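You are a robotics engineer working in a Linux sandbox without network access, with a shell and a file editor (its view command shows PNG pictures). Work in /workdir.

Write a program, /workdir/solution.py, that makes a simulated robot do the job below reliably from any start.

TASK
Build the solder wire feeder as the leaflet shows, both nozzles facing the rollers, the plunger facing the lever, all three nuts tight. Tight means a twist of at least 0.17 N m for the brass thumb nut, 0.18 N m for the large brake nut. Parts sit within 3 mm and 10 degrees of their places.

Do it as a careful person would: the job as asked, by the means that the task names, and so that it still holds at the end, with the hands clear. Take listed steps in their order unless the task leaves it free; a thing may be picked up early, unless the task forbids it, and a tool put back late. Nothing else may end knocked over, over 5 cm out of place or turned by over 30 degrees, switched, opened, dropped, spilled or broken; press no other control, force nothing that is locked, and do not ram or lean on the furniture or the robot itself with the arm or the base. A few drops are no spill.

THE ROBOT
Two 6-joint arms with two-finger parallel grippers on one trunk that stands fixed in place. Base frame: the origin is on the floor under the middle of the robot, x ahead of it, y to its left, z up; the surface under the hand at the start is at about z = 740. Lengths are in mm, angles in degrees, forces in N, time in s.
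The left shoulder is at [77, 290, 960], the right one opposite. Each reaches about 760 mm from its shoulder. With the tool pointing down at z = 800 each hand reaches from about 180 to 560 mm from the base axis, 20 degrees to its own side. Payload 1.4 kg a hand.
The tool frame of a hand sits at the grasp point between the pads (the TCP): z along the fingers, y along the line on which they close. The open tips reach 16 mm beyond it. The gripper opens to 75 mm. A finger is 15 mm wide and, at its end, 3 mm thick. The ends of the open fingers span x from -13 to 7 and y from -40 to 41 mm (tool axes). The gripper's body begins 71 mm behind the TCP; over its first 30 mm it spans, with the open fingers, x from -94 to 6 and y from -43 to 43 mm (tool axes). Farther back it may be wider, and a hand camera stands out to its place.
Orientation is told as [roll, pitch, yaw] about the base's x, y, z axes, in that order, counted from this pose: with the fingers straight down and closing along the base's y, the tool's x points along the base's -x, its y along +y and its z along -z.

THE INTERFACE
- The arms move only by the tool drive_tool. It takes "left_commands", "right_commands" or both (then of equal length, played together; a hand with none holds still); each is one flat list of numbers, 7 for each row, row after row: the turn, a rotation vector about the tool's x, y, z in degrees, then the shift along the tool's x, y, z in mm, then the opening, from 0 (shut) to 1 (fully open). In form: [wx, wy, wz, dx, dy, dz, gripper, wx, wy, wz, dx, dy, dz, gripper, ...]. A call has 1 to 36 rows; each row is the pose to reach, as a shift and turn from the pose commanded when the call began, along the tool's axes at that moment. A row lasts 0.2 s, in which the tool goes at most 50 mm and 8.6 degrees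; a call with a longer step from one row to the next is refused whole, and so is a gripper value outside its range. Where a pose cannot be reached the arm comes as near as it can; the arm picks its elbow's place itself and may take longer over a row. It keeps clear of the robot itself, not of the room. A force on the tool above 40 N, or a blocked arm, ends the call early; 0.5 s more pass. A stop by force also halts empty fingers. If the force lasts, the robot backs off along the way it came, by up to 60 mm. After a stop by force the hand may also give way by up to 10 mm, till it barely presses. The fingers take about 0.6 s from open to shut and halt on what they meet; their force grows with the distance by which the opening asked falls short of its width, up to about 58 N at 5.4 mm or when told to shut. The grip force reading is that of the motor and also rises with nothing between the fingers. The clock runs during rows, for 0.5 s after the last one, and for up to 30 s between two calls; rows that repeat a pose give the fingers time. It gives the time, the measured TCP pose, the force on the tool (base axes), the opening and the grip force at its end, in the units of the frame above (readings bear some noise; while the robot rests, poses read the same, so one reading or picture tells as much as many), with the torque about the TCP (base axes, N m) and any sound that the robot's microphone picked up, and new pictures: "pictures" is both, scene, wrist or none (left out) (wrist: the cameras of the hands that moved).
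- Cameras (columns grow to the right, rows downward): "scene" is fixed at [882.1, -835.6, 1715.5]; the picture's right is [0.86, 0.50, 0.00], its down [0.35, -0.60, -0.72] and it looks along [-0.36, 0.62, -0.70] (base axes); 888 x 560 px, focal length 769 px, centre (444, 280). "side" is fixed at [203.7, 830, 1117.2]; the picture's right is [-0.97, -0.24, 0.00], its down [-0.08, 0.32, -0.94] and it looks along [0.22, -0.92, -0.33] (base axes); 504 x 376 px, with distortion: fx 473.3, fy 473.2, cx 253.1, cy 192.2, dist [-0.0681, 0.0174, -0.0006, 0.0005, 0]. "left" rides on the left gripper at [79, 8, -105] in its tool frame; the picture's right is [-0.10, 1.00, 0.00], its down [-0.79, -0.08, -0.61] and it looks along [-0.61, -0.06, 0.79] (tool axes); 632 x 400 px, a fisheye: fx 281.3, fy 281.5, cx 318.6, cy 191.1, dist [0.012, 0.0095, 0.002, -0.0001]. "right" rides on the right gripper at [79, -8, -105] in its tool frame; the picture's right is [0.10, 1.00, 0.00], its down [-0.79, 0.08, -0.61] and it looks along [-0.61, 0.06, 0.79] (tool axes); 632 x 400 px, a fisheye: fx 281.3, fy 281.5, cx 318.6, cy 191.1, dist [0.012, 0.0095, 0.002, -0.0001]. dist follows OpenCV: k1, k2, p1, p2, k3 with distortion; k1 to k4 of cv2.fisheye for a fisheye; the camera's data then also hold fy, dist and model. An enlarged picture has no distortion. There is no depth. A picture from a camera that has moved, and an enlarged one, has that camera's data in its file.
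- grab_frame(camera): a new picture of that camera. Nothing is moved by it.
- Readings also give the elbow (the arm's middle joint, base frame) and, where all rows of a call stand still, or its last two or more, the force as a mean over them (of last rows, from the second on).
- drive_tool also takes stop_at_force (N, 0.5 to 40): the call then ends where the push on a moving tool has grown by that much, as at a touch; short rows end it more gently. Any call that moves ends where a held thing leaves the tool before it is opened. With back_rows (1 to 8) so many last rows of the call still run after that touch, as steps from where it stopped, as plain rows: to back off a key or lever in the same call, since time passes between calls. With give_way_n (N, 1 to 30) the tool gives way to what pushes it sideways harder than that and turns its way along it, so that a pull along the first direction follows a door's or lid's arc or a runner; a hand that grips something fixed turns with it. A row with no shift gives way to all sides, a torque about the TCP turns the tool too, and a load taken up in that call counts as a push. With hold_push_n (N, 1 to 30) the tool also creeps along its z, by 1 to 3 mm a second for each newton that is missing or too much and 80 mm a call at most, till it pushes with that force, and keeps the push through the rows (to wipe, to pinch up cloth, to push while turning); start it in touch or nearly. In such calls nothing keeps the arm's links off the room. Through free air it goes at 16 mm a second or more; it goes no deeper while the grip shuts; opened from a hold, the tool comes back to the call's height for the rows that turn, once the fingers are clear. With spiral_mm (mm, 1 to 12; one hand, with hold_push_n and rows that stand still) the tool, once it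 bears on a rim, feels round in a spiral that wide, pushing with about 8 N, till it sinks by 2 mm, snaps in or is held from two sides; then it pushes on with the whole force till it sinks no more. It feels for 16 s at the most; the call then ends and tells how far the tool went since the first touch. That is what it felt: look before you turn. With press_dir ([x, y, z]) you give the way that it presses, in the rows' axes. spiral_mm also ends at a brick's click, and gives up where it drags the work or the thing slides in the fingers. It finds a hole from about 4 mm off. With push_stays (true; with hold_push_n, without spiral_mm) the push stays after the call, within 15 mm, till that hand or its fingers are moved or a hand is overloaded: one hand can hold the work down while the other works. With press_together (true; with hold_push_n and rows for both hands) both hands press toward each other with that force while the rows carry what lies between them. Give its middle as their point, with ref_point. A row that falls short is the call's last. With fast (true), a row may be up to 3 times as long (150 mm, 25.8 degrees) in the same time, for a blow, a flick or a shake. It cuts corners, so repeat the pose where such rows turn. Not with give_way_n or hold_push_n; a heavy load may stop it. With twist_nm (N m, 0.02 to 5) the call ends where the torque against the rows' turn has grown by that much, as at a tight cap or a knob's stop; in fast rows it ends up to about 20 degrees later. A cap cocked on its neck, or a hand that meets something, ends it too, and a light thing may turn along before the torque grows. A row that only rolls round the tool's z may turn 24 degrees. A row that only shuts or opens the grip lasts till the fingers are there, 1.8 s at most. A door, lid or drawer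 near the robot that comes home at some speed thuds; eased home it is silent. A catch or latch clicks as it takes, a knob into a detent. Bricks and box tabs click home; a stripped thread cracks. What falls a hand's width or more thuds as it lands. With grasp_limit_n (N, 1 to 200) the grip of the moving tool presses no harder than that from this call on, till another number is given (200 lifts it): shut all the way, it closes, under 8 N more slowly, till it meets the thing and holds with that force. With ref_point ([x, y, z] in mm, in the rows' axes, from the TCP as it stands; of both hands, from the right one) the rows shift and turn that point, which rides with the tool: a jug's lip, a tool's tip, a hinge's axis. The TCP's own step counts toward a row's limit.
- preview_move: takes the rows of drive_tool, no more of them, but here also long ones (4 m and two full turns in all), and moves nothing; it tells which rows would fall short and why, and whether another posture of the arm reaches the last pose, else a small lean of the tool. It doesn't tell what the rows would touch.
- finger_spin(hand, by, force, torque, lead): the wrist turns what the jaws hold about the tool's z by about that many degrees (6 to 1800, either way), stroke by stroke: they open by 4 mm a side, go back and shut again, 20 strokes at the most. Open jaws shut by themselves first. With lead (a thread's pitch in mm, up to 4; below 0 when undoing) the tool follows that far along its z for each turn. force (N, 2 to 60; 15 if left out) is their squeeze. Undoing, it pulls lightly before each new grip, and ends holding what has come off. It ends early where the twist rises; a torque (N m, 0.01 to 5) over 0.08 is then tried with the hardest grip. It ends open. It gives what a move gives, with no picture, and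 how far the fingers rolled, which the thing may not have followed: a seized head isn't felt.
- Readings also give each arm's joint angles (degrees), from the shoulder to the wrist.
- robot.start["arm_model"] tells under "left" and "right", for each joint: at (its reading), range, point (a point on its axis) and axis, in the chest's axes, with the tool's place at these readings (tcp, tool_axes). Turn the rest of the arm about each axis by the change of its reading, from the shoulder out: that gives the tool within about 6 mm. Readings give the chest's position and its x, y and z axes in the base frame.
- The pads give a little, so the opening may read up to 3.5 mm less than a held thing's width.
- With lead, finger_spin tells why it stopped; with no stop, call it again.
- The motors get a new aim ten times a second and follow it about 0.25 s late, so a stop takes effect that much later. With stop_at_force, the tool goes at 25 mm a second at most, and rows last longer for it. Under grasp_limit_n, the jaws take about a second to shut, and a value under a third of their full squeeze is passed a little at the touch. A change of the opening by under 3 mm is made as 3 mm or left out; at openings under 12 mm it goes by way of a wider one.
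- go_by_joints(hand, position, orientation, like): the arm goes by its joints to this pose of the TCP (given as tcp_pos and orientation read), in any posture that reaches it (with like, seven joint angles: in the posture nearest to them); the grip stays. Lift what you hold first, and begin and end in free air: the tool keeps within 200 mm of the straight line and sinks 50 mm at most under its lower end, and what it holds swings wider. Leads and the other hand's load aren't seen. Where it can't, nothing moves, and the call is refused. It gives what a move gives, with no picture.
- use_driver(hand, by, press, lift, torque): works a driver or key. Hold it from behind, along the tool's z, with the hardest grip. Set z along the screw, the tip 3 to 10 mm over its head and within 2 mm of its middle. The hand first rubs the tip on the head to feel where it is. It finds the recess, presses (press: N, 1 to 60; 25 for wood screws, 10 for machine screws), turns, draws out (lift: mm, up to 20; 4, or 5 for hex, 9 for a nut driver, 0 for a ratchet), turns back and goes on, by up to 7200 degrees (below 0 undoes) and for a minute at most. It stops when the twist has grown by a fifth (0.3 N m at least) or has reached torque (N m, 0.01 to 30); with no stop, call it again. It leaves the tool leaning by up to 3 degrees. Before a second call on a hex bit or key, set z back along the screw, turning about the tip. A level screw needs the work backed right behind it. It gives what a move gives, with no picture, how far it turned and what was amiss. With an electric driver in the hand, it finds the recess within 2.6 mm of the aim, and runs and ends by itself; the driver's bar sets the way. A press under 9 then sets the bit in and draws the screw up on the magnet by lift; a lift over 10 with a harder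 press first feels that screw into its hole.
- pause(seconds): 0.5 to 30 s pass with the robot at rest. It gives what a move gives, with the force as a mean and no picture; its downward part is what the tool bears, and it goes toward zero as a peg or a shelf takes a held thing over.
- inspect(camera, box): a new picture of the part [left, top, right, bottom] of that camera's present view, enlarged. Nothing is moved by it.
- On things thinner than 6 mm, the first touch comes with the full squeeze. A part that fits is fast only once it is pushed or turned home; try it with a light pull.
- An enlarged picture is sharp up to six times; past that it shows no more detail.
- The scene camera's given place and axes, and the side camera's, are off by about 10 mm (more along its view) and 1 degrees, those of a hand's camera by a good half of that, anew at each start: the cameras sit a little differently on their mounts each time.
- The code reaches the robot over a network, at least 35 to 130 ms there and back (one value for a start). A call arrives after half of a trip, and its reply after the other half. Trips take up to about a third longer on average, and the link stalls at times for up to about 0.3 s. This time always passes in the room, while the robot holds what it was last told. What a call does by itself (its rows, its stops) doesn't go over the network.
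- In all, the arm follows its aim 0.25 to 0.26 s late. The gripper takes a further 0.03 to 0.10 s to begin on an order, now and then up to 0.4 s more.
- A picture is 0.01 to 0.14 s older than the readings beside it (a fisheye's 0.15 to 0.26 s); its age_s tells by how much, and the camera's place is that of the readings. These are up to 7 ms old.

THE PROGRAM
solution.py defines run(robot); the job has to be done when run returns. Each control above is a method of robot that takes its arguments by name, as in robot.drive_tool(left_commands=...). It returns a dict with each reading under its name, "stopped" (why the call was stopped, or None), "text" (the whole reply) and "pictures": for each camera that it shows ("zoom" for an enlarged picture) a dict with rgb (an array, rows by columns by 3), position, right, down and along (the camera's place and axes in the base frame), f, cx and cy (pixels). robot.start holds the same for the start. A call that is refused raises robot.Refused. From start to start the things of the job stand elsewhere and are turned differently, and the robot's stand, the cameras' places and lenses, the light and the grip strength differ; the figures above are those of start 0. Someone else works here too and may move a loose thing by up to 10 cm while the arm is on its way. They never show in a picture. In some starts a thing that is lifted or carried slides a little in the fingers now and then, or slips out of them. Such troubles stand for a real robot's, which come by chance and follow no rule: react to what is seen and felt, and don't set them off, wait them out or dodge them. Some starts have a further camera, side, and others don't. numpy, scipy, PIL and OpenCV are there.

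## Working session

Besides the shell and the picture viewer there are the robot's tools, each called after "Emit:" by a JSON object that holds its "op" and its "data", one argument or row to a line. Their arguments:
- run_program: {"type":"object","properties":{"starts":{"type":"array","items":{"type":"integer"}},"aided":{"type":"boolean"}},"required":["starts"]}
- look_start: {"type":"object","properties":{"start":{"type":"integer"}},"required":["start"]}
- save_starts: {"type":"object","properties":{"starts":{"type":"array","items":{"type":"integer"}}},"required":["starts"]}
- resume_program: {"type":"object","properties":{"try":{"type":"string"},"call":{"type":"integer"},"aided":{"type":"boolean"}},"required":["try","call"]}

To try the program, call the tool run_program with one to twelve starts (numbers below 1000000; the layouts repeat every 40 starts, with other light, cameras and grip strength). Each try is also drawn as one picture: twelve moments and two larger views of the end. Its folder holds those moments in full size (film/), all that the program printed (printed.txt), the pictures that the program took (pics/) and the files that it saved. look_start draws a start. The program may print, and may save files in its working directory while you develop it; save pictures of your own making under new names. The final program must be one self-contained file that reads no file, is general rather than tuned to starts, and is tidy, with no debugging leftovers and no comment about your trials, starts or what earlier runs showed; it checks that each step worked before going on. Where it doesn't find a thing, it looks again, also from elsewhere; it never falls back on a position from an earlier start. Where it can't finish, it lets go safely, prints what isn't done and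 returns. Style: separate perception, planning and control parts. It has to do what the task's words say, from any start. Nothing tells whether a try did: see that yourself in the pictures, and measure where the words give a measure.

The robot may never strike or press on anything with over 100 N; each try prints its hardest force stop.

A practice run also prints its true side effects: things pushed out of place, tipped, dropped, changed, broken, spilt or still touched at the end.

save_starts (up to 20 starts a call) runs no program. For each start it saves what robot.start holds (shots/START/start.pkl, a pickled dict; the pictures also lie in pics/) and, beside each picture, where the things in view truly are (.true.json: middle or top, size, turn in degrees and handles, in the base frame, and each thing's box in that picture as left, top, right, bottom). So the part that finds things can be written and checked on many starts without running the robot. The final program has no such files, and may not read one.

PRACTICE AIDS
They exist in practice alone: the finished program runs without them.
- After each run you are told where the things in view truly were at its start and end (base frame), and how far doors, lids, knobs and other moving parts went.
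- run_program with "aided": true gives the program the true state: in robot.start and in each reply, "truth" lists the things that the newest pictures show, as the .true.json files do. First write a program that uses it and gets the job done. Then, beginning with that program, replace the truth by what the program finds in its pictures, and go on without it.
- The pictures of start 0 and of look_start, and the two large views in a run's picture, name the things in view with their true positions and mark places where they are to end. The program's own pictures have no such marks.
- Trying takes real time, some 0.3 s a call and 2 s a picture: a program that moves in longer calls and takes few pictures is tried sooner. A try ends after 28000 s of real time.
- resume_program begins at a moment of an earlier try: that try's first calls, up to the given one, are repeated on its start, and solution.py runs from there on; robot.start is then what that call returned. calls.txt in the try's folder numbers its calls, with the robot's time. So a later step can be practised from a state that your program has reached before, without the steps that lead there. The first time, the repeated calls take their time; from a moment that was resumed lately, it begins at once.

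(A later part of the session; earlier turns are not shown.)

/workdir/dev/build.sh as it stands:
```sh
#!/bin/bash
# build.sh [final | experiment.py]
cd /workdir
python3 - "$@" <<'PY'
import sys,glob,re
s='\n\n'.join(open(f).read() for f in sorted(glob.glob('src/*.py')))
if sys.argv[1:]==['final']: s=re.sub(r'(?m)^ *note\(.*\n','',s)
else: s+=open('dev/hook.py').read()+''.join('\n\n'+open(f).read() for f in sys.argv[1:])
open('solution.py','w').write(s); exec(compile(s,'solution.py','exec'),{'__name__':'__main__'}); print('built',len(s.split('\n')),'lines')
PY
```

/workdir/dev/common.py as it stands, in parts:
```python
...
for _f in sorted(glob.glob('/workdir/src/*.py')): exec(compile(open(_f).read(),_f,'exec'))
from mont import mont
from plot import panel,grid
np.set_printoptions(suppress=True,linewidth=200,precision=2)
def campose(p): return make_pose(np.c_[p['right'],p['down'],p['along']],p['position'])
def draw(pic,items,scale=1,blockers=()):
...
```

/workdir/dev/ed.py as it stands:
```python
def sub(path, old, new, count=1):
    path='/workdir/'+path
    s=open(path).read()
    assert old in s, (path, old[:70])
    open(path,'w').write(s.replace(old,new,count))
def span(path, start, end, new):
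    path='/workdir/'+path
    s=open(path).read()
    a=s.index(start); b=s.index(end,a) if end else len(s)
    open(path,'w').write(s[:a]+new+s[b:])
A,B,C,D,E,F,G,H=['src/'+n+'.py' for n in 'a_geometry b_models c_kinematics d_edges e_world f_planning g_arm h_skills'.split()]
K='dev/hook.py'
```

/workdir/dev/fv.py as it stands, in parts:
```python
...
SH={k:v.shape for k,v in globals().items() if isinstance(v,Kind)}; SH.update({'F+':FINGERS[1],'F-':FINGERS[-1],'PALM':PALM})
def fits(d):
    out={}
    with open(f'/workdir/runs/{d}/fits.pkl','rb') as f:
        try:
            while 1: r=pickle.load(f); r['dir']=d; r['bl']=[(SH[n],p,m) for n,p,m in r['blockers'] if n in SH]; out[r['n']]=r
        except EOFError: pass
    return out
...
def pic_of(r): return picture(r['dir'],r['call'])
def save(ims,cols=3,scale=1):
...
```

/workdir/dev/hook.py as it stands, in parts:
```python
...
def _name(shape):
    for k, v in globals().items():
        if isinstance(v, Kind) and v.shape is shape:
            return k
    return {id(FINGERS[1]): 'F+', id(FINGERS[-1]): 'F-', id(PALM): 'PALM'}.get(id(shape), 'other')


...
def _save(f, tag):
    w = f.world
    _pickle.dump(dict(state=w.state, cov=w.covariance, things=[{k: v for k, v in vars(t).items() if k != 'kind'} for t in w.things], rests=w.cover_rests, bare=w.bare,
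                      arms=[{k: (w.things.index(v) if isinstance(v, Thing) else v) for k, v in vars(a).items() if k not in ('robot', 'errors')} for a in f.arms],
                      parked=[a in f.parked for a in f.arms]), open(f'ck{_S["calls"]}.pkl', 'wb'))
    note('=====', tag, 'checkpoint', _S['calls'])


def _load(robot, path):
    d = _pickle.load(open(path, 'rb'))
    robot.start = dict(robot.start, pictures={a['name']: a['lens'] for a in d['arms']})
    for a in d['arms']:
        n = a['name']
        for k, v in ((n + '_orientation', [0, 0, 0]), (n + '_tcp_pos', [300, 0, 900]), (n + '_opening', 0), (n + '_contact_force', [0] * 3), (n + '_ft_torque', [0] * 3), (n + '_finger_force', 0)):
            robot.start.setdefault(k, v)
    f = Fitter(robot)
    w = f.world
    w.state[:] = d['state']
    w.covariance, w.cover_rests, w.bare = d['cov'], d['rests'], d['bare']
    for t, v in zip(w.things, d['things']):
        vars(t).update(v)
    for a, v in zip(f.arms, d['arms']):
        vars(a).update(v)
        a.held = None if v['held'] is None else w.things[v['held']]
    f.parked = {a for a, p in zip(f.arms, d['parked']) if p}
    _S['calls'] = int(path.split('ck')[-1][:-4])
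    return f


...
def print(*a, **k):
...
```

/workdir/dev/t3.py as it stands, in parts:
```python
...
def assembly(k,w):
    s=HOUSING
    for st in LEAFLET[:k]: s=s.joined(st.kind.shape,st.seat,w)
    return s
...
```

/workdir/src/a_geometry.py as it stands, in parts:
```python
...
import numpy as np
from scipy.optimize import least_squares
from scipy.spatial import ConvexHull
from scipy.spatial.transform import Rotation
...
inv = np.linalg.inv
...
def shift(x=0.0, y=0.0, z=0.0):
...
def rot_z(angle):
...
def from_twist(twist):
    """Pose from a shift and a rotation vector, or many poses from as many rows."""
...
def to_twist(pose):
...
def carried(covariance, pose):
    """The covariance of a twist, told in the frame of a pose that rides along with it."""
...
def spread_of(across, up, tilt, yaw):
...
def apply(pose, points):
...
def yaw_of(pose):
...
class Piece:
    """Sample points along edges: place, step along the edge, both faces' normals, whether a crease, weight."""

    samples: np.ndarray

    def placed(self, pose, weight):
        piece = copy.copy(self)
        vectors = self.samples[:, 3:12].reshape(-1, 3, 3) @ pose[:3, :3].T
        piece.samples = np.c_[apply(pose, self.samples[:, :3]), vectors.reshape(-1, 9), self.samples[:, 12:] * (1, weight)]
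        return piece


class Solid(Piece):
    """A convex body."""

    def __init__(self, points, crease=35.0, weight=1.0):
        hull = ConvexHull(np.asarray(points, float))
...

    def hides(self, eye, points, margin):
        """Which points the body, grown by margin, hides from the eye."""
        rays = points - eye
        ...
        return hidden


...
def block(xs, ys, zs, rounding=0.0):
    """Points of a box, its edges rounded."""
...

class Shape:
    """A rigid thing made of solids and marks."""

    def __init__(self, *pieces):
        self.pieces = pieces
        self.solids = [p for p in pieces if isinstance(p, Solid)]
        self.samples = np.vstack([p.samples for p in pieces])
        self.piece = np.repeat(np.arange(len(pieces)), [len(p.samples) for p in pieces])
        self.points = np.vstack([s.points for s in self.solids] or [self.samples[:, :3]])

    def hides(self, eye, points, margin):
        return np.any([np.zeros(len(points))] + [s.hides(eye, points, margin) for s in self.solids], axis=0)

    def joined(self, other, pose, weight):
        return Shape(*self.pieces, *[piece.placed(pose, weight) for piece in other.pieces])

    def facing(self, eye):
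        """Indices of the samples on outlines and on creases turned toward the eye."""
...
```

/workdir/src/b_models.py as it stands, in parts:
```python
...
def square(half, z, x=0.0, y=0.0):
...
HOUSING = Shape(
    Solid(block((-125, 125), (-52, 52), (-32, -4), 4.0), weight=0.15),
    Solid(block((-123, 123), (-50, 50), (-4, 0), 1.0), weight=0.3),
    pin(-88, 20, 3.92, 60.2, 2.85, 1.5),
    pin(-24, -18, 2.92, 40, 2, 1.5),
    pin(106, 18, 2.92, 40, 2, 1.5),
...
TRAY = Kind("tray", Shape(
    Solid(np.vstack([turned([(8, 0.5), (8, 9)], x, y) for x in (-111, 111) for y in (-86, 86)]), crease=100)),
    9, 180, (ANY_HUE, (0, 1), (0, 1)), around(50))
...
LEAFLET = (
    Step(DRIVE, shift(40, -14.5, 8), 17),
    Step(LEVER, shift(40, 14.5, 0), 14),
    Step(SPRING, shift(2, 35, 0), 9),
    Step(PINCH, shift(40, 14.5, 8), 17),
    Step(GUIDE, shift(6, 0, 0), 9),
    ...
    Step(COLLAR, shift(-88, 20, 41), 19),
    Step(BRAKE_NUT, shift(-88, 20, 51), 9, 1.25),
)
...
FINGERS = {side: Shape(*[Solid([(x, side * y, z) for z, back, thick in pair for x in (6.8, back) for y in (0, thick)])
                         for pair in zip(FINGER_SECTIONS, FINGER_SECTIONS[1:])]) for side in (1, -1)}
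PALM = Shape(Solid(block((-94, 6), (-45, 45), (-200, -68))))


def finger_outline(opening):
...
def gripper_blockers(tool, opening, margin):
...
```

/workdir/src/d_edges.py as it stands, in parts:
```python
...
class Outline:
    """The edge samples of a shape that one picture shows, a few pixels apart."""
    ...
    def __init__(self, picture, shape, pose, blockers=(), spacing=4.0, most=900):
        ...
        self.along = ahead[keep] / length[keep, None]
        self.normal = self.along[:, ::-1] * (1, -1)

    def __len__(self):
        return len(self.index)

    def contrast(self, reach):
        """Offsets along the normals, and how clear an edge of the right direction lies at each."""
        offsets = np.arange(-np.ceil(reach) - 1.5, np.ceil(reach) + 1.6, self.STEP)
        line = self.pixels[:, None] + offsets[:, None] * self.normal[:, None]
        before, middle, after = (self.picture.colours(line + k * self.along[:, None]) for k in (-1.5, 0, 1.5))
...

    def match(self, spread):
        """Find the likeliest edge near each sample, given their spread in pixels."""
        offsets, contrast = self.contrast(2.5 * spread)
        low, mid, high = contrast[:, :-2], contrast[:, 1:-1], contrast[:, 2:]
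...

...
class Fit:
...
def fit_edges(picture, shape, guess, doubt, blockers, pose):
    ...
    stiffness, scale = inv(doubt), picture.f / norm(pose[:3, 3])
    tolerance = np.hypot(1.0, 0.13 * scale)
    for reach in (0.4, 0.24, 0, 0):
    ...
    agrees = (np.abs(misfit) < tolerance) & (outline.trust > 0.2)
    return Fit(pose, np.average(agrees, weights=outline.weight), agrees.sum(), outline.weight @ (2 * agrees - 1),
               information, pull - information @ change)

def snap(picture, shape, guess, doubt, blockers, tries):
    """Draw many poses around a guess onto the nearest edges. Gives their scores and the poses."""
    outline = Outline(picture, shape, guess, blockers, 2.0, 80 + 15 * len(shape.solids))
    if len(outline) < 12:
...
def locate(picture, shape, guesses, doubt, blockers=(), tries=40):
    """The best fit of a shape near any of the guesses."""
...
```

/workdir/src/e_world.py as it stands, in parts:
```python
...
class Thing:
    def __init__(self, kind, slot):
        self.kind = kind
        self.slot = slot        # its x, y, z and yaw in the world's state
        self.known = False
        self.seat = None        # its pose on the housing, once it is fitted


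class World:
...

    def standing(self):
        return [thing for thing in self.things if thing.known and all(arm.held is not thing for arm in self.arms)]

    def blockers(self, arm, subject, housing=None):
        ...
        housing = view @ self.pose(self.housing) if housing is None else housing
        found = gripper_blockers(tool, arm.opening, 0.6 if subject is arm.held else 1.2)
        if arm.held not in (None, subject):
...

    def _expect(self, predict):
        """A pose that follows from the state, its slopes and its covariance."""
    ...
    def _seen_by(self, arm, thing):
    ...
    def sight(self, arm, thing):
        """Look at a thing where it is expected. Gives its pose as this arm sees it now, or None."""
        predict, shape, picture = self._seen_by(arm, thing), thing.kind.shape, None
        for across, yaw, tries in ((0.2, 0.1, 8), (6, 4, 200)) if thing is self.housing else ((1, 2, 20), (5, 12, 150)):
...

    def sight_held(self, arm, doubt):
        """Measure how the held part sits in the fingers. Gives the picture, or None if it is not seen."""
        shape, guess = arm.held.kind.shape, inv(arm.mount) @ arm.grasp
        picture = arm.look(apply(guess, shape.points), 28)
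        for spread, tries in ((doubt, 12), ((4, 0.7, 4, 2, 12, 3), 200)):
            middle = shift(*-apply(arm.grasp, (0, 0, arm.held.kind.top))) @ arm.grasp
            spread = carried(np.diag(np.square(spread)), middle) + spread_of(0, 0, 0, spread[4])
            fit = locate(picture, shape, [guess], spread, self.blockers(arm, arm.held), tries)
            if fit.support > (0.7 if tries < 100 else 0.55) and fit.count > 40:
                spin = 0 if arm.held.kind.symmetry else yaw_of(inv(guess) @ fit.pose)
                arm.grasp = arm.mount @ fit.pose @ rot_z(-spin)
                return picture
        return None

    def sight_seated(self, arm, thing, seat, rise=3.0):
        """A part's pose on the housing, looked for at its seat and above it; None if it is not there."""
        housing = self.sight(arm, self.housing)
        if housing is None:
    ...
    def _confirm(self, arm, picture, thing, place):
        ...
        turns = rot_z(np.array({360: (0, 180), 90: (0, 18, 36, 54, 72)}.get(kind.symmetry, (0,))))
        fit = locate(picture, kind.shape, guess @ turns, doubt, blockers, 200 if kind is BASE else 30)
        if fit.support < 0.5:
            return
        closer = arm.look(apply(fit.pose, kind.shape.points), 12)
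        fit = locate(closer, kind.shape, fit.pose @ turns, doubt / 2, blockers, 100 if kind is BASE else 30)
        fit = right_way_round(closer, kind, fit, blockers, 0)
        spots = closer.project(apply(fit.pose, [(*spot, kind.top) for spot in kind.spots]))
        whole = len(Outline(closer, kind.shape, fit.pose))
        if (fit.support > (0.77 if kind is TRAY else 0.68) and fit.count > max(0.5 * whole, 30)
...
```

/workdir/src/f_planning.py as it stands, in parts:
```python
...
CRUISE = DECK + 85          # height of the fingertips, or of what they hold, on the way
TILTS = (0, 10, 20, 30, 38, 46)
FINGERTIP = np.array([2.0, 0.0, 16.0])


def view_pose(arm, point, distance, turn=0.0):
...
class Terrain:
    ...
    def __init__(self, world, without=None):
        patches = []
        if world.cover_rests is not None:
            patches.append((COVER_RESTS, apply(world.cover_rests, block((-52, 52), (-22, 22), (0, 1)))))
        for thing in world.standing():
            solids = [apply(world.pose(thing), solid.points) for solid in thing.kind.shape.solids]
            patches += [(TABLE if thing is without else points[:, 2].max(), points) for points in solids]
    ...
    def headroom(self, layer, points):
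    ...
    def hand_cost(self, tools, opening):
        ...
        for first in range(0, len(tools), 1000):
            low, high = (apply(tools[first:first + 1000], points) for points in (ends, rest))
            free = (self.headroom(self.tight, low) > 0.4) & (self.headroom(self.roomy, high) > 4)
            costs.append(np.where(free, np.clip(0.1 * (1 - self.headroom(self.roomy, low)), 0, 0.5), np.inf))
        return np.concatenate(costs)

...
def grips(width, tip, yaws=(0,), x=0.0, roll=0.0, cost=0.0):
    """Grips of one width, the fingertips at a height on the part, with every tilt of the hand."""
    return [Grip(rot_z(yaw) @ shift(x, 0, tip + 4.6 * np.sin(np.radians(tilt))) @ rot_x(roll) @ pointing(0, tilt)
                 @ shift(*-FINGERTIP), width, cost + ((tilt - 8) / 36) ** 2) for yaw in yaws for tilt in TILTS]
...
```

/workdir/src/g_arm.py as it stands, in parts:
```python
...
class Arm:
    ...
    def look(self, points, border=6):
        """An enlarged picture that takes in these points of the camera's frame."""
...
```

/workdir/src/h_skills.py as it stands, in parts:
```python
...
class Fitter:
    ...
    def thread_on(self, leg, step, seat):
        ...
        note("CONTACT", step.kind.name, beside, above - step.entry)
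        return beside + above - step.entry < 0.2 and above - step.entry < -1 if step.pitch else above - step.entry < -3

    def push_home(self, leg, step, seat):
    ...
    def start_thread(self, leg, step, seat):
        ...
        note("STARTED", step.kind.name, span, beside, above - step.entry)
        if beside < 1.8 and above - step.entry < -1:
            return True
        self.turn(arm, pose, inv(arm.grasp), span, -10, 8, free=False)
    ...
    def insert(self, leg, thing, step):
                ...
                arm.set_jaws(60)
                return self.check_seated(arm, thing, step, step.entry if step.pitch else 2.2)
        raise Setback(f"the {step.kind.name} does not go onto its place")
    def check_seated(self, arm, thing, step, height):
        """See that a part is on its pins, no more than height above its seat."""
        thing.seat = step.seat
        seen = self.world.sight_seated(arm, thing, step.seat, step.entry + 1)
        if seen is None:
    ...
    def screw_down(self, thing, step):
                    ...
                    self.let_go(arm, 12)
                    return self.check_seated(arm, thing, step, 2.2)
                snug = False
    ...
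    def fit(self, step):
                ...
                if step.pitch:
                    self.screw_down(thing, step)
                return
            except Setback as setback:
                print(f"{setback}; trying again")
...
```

```bash
cd /workdir/dev; python3 - <<'PY'
from ed import *
sub(A,"from scipy.optimize import least_squares\n","")
sub('dev/common.py',"from mont import mont\n","from mont import mont\nfrom scipy.optimize import least_squares\n")
span(A,"class Shape:","    def hides(self, eye, points, margin):\n        return np.any",'''class Shape:
    """A thing made of solids and marks, perhaps with parts on it that have some play."""

    def __init__(self, *pieces, seats=()):
        self.pieces, self.seats = pieces, np.reshape(seats, (-1, 3))
        self.solids = [p for p in pieces if isinstance(p, Solid)]
        self.samples = np.vstack([p.samples for p in pieces])
        self.part = np.repeat([p.part for p in pieces], [len(p.samples) for p in pieces])
        self.points = np.vstack([s.points for s in self.solids] or [self.samples[:, :3]])

''')
span(A,"    def joined(","    def facing(",'''    def joined(self, other, seat):
        """This shape with one more part on it."""
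        added = [piece.placed(seat, len(self.seats)) for piece in other.pieces]
        return Shape(*self.pieces, *added, seats=[*self.seats, seat[:3, 3]])

''')
span(A,"    samples: np.ndarray\n","class Solid(Piece)",'''    samples: np.ndarray
    part = -1

    def placed(self, pose, part):
        piece = copy.copy(self)
        vectors = self.samples[:, 3:12].reshape(-1, 3, 3) @ pose[:3, :3].T
        piece.samples = np.c_[apply(pose, self.samples[:, :3]), vectors.reshape(-1, 9), self.samples[:, 12:] * (1, 0.3)]
        piece.part = part
        return piece


''')
sub(A,'''    def placed(self, pose, weight):
        solid = super().placed(pose, weight)''','''    def placed(self, pose, part):
        solid = super().placed(pose, part)''')
sub(D,'''        self.normal = self.along[:, ::-1] * (1, -1)
''','''        self.normal = self.along[:, ::-1] * (1, -1)
        self.play = self._play(shape, self.slopes(pose))

    def _play(self, shape, slopes):
        """Pixels that each sample moves when a part shifts or turns on its pins by its usual play."""
        moves = [0.45 * np.c_[slopes[:, :2], slopes[:, 5] + slopes[:, :2] @ np.radians((y, -x))]
                 * (shape.part[self.index, None] == part) for part, (x, y, _) in enumerate(shape.seats)]
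        return np.hstack([slopes[:, :0]] + moves)
''')
sub(D,'''    def match(self, spread):
        """Find the likeliest edge near each sample, given their spread in pixels."""
''','''    def match(self, spread, moved=0.0):
        """Find the likeliest edge near each sample, given their spread and how far they have moved, in pixels."""
        self.pixels = self.pixels + np.reshape(moved, (-1, 1)) * self.normal
''')
span(D,"    tolerance = np.hypot(1.0, 0.13 * scale)","    return Fit(pose, np.average",'''    tolerance, shifts = np.hypot(1.0, 0.13 * scale), np.zeros(shape.seats.size)
    for reach in (0.4, 0.24, 0, 0):
        outline = Outline(picture, shape, pose, blockers, most=900 + 100 * len(shape.seats))
        if len(outline) < 4:
            return Fit(pose)
        spread, play = np.hypot(reach * scale, 1.2 * tolerance), outline.play
        outline.match(spread, play @ shifts)
        for width in (1.0, 0.6, 0.4, 0.35, 0.35):
            misfit, slopes = outline.misfit(pose), outline.slopes(pose)
            left = misfit - play @ shifts
            weight = outline.trust * outline.weight / (1 + (left / (width * spread)) ** 2) ** 1.5 / (0.5 + 0.4 * spread) ** 2
            absorb = np.linalg.solve(play.T * weight @ play + np.eye(len(shifts)), play.T * weight)
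            weighted = (slopes - play @ (absorb @ slopes)).T * weight
            information, pull = weighted @ slopes, weighted @ misfit
            change = np.linalg.solve(information + stiffness, pull - stiffness @ to_twist(inv(guess) @ pose))
            pose, shifts = pose @ from_twist(change), absorb @ (misfit - slopes @ change)
    agrees = (np.abs(left) < tolerance) & (outline.trust > 0.2)
''')
PY
sed -i 's/s.joined(st.kind.shape,st.seat,w)/s.joined(st.kind.shape,st.seat)/' t3.py
cat >> t3.py <<'PY'
                R=globals().setdefault('R',{}); R.setdefault((k==14,'tight' if out[1][2]<3 else 'top'),[]).append(np.r_[out[0],out[1],out[2],s,b['n']])
for k,v in R.items():
    v=np.array(v); print('SUM',k,len(v),'old',v[:,:3].mean(0),v[:,:3].std(0),'new',v[:,3:6].mean(0),v[:,3:6].std(0),np.percentile(v[:,6],[0,10,50]), v[v[:,6].argmin(),7:])
PY
python3 t3.py | grep SUM
```

```text
SUM (False, 'top') 34 old [0.07 0.01 6.29] [0.6  0.5  0.55] new [0.   0.06 6.27] [0.38 0.5  0.5 ] [0.74 0.79 0.87] [ 53. 213.]
SUM (False, 'tight') 10 old [-0.07 -0.17  0.01] [0.32 0.18 0.62] new [-0.08 -0.11  0.08] [0.29 0.14 0.25] [0.75 0.77 0.81] [ 53. 194.]
SUM (True, 'top') 18 old [0.42 0.14 7.91] [0.63 0.48 0.52] new [0.33 0.19 7.91] [0.48 0.48 0.33] [0.75 0.79 0.91] [ 46. 356.]
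SUM (True, 'tight') 4 old [-0.01 -0.24  0.68] [0.42 0.36 0.26] new [-0.15 -0.11  0.33] [0.08 0.32 0.18] [0.71 0.71 0.73] [ 52. 306.]
```

```bash
cd /workdir/dev; cat > t4.py <<'PY'
from fv import *
def assembly(k):
    s=HOUSING
    for st in LEAFLET[:k]: s=s.joined(st.kind.shape,st.seat)
    return s
ims=[]
for d,n,k in (('023_start53',213,10),('023_start52',306,14)):
    b=fits(d)[n]; pic=pic_of(b); bl=[x for x in b['bl'][:4] if x[2]>1.1]; S=assembly(k)
    f=locate(pic,S,b['guesses'],b['doubt'],bl,b['tries']); ims.append(draw(pic,[(S,f.pose)],2,bl))
save(ims,2,1.2)
PY
python3 t4.py;  python3 t3.py | grep -E "^(51 9|53 10|52 10)" | cut -c1-90
```

```text
51 9 CONTACT [-0.5  -0.34  7.13] [-0.41 -0.19  6.69] 0.89 565 0.3s
51 9 CONTACT [-0.27 -0.55  7.2 ] [-0.19 -0.43  6.83] 0.88 552 0.3s
51 9 CONTACT [-0.83 -0.35  7.09] [-0.8  -0.28  6.82] 0.86 556 0.3s
51 9 seated [0.15 0.15 6.09] [-0.08  0.05  5.8 ] 0.79 549 0.3s
51 9 seated [ 0.06 -0.13 -0.16] [ 0.01 -0.15 -0.15] 0.83 645 0.3s
52 10 CONTACT [ 0.19 -0.34  6.16] [ 0.21 -0.36  6.02] 0.87 674 0.3s
52 10 STARTED [-1.25 -0.48  7.17] [-0.32 -0.68  6.73] 0.83 394 0.2s
52 10 CONTACT [-0.15 -0.55  6.31] [-0.13 -0.56  6.06] 0.89 672 0.2s
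52 10 seated [-0.1  -1.03  6.07] [ 0.36 -0.81  6.08] 0.77 440 0.4s
52 10 seated [ 0.01 -0.1  -0.24] [ 0.15 -0.04  0.09] 0.77 602 0.2s
53 10 CONTACT [-0.02  1.45  6.66] [-0.38  2.03  7.74] 0.95 729 0.3s
53 10 STARTED [1.06 0.04 7.08] [0.5  0.41 6.38] 0.83 503 0.3s
53 10 CONTACT [ 0.05 -0.01  5.49] [-0.18  0.21  5.85] 0.95 714 0.2s
53 10 seated [0.88 0.09 7.35] [0.14 0.52 6.29] 0.74 587 0.2s
53 10 seated [-0.52 -0.12  0.81] [-0.64 -0.06  0.55] 0.77 379 0.2s
```

View /workdir/dev/m.png

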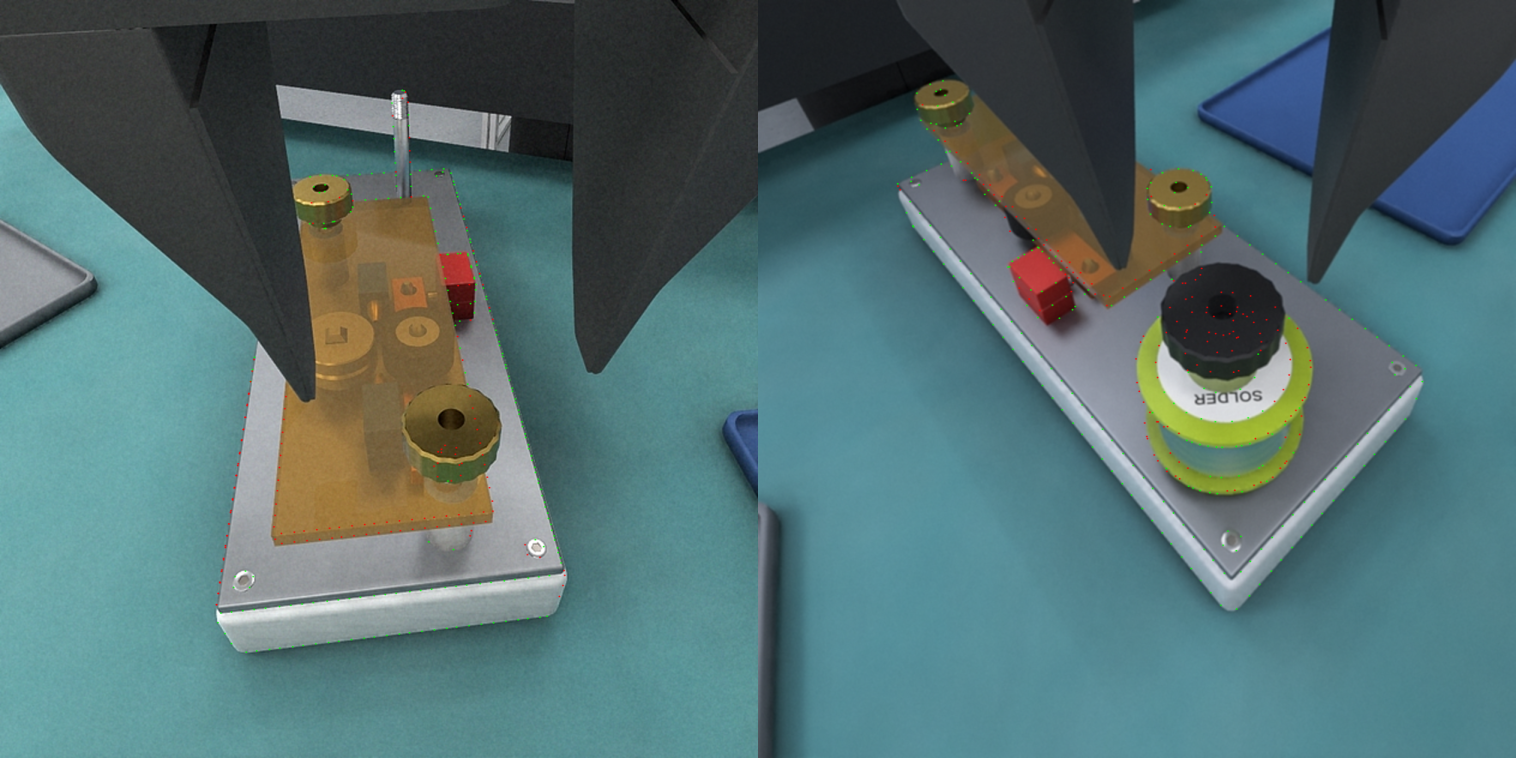

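```bash
cd /workdir/dev; python3 - <<'PY'
from ed import *
sub(B,"shift(-88, 20, 51), 9, 1.25)","shift(-88, 20, 51), 9.4, 1.25)")
sub(B,"(-200, -68))))\n","(-200, -68))))\nBEAM = Shape(Solid(block((-79, 160), (-434, 434), (793, 857))))     # the arms stand on it; in the base frame\n")
sub(E,'''        self.kind = kind
''','''        self.kind = kind
        self.shape = kind.shape  # the housing's grows with the parts that are done
''')
sub(E,'''        self.seat = None        # its pose on the housing, once it is fitted
''','''        self.seat = None        # its pose on the housing, once it is fitted
        self.done = False
''')
sub(E,'''    def standing(self):''','''    def finish(self, thing):
        thing.done = True
        self.housing.shape = self.housing.shape.joined(thing.shape, thing.seat)

    def standing(self):''')
sub(E,'''        return [thing for thing in self.things if thing.known and all(arm.held is not thing for arm in self.arms)]''',
'''        return [thing for thing in self.things
                if thing.known and not thing.done and all(arm.held is not thing for arm in self.arms)]''')
span(E,"        found = gripper_blockers(","    def _expect",'''        found = gripper_blockers(tool, arm.opening, 0.6 if subject is arm.held else 1.2) + [(BEAM, view, 5)]
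        if arm.held not in (None, subject):
            found.append((arm.held.shape, tool @ arm.grasp, 1.5))
        for thing in self.standing():
            if thing is not subject and thing.kind is not TRAY:
                pose = housing if thing is self.housing else view @ self.pose(thing)
                found.append((thing.shape, pose, 1.5 if subject is self.housing else -0.7))
        return found

''')
sub(E,"self._seen_by(arm, thing), thing.kind.shape, None","self._seen_by(arm, thing), thing.shape, None")
span(E,"    def sight_held(","    def sight_seated(",'''    def sight_held(self, arm, doubt):
        """Measure how the held part sits in the fingers. Tells whether it is there, as far as can be seen."""
        shape, guess, blockers = arm.held.shape, inv(arm.mount) @ arm.grasp, self.blockers(arm, arm.held)
        picture = arm.look(apply(guess, shape.points), 28)
        if len(Outline(picture, shape, guess, blockers)) < 60:
            return arm.opening > 2
        for spread, tries in ((doubt, 12), ((4, 0.7, 4, 2, 12, 3), 200)):
            middle = shift(*-apply(arm.grasp, (0, 0, arm.held.kind.top))) @ arm.grasp
            spread = carried(np.diag(np.square(spread)), middle) + spread_of(0, 0, 0, spread[4])
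            fit = locate(picture, shape, [guess], spread, blockers, tries)
            if fit.support > (0.7 if tries < 100 else 0.55) and fit.count > 35:
                spin = 0 if arm.held.kind.symmetry else yaw_of(inv(guess) @ fit.pose)
                arm.grasp = arm.mount @ fit.pose @ rot_z(-spin)
                return True
        return False

''')
sub(E,"fit = locate(picture, kind.shape, guess @ turns","fit = locate(picture, thing.shape, guess @ turns")
sub(E,"apply(fit.pose, kind.shape.points), 12)","apply(fit.pose, thing.shape.points), 12)")
sub(E,"locate(closer, kind.shape,","locate(closer, thing.shape,")
sub(E,"Outline(closer, kind.shape,","Outline(closer, thing.shape,")
sub(D,"80 + 15 * len(shape.solids))","80 + 12 * len(shape.solids))")

sub(F,"TILTS = (0, 10,","TILTS = (-10, 0, 10,")
sub(F,"4.6 * np.sin(np.radians(tilt))","4.6 * abs(np.sin(np.radians(tilt)))")
sub(F,"        patches = []\n","        patches = [(BEAM.points[:, 2].max() + 6, BEAM.points)]\n")
sub(F,"for solid in thing.kind.shape.solids]","for solid in thing.shape.solids]")
sub(F,'''            costs.append(np.where(free, np.clip(0.1 * (1 - self.headroom(self.roomy, low)), 0, 0.5), np.inf))
''','''            tight = np.clip(0.1 * (1 - self.headroom(self.roomy, low)), 0, 0.5)
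            blind = np.clip(-0.04 * self.headroom(self.tight, sight), 0, 0.8)
            costs.append(np.where(free, tight + blind, np.inf))
''')
sub(F,"low, high = (apply(tools[first:first + 1000], points) for points in (ends, rest))","low, high, sight = (apply(tools[first:first + 1000], points) for points in (ends, rest, SIGHT_LINE))")
sub(F,"FINGERTIP = np.array([2.0, 0.0, 16.0])\n","FINGERTIP = np.array([2.0, 0.0, 16.0])\nSIGHT_LINE = np.linspace((90, 0, -85), (26, 0, -10), 16)\n")

sub(H,'''        return beside + above - step.entry < 0.2 and above - step.entry < -1 if step.pitch else above - step.entry < -3
''','''        return step.entry - above > (max(0.6, beside - 0.3) if step.pitch else 3)
''')
sub(H,"        if beside < 1.8 and above - step.entry < -1:\n","        if step.entry - above > beside - 1.3:\n")
sub(H,'''        thing.seat = step.seat
        seen = self.world.sight_seated(''','''        thing.seat = step.seat @ shift(z=height - 2)
        seen = self.world.sight_seated(''')
sub(H,"step.entry if step.pitch else 2.2)","step.entry if step.pitch else 2)")
sub(H,"self.check_seated(arm, thing, step, 2.2)","self.check_seated(arm, thing, step, 2)")
sub(H,'''                    self.screw_down(thing, step)
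                return
''','''                    self.screw_down(thing, step)
                return world.finish(thing)
''')
sub(K,'''    return {id(FINGERS[1])''','''    if len(shape.seats):
        return f'BASE{len(shape.seats)}'
    return {id(BEAM): 'BEAM', id(FINGERS[1])''')
sub(K,"if k != 'kind'}","if k not in ('kind', 'shape')}")
sub(K,'''    for a, v in zip(f.arms''','''    for t in w.parts:
        if t.done:
            w.finish(t)
    for a, v in zip(f.arms''')
sub('dev/fv.py',"def fits(d):","SH['BEAM']=BEAM\nfor _k in range(1,16): SH[f'BASE{_k}']=SH[f'BASE{_k-1}' if _k>1 else 'BASE'].joined(LEAFLET[_k-1].kind.shape,LEAFLET[_k-1].seat)\ndef fits(d):")
PY
cat plan40.py
```

```text
from common import *
import json,types
NAMES={'feeder housing':BASE,'drive roller':DRIVE,'pinch lever':LEVER,'pinch roller':PINCH,'spring block':SPRING,'wire guide':GUIDE,'spacer sleeve':SLEEVE,'amber roller cover':COVER,'brake disc':DISC,'small solder spool':SPOOL,'pressure collar':COLLAR,'brass thumb nut':BRASS_NUT,'large brake nut':BRAKE_NUT}
def truth(i):
    T={}
    for f in glob.glob(f'/workdir/shots/{i}/pics/*.true.json'):
        d=json.load(open(f))
        for t in (d if isinstance(d,list) else d['things']): T[(t['name'],tuple(t['centre']))]=t
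    return list(T.values())
def setup(i):
    robot=types.SimpleNamespace(start=pickle.load(open(f'/workdir/shots/{i}/start.pkl','rb')))
    arms=[Arm(robot,'left'),Arm(robot,'right')]; w=World(arms)
    for t in truth(i):
        k=NAMES.get(t['name'])
        if k is None: continue
        th=next(x for x in w.things if x.kind is k and not x.known); P=k.shape.points; c=(P.min(0)+P.max(0))/2
        pose=shift(*t['centre'])@rot_z(t['yaw'])@shift(*-c); pose[2,3]={BASE:DECK,COVER:COVER_RESTS}.get(k,TRAY_FLOOR)
        w.put(th,pose,1,1,1)
        if k is COVER: w.cover_rests=pose
    for tr,k,off,dy in zip(w.trays,(DISC,DRIVE),((9,56),(80,59)),(180,180)):
        P=w.pose([p for p in w.parts if p.kind is k][0])@rot_z(dy)@shift(-off[0],-off[1],-4); w.put(tr,P,1,1,1)
    w.bare[:]=w.ground[...,0]>190
    for thing in w.standing():
        w.bare&=(np.abs(apply(inv(w.pose(thing)),w.ground)[...,:2])>thing.kind.shape.points[:,:2].max(0)).any(-1)
    return w
if __name__=='__main__':
    for i in map(int,sys.argv[1:]):
        w=setup(i); line=f'{i}:'; t0=time.time()
        for step in LEAFLET:
            th=[p for p in w.parts if p.kind is step.kind and p.seat is None][0]; s=''
            for n in range(4):
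                ter=Terrain(w,th); leg=plan_leg(w,ter,th,step,w.pose(th))
                pull=plan_pull(w,ter,th,step) if th.kind is COVER else None
                if pull and not (leg and leg.cost<pull.cost):
                    s+=f"PULL{pull.arm.name[0]}{wrap(yaw_of(inv(w.pose(th))@pull.outcome),180):.0f}/{180-tilt_of(pull.start):.0f}{pull.arm.joints_for(pull.start).round()}>"; c=pull.cost; w.put(th,pull.outcome,1,1,1); continue
                if leg is None: s+='NONE'; c=99; break
                if n==0: c=leg.cost
                g=leg.grip.tool; s+=f"{leg.arm.name[0]}{180-tilt_of(g):.0f}"+(f"/x{apply(g,FINGERTIP)[0]:.0f}/r{np.degrees(g[2,1]):.0f}" if th.kind is COVER else '')
                if leg.final: break
                s+='>'; w.put(th,leg.end,1,1,1)
            th.seat=step.seat
            if step.pitch: k=plan_stroke(w,th,step); line+=f' {k.arm.name[0]}{180-tilt_of(k.grip.tool):.0f}:{k.span}'
            if c>3.8+1.2*(th.kind is not COVER): line+=f' {step.kind.name.replace(" ","_")}[{s} {c:.1f}]'
        print(line,f'({time.time()-t0:.0f}s)',flush=True)
```

```bash
cd /workdir/dev; sed -i 's/{pull.arm.joints_for(pull.start).round()}//; s/if step.pitch: k=plan_stroke(w,th,step); line+=f\(.*\)$/if step.pitch: k=plan_stroke(w,th,step); line+=f\1*bool(k.span<90)/' plan40.py; export OMP_NUM_THREADS=1 OPENBLAS_NUM_THREADS=1; (python3 plan40.py $(seq 0 19) > p0.txt & python3 plan40.py $(seq 20 39) > p1.txt; wait); cat p0.txt p1.txt | grep -E "\[|[lr][0-9]+:"
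```

```text
1: cover[PULLr-20/46>r20/x-68/r0 4.9] (8s)
2: cover[PULLr-26/46>r31/x-68/r-6 4.9] (16s)
3: cover[r32/x-68/r-11 4.1] (9s)
7: cover[PULLl20/50>l47/x-68/r11 6.7] (14s)
8: cover[PULLr-26/50>r30/x-68/r0 4.6] (7s)
16: cover[PULLl20/46>l38/x-68/r0 4.8] (10s)
20: spring_block[r30>l10 5.0] (7s)
21: cover[PULLl26/46>l31/x-68/r6 4.9] (6s)
22: cover[PULLr-26/46>r39/x-20/r-11 5.4] (9s)
23: cover[PULLr-20/41>r21/x-68/r-6 4.4] (15s)
26: cover[l38/x-68/r6 3.9] (6s)
38: cover[PULLr-26/46>r31/x-68/r-6 4.9] (7s)
```

```bash
cd /workdir; dev/build.sh
```

```text
built 1814 lines
```

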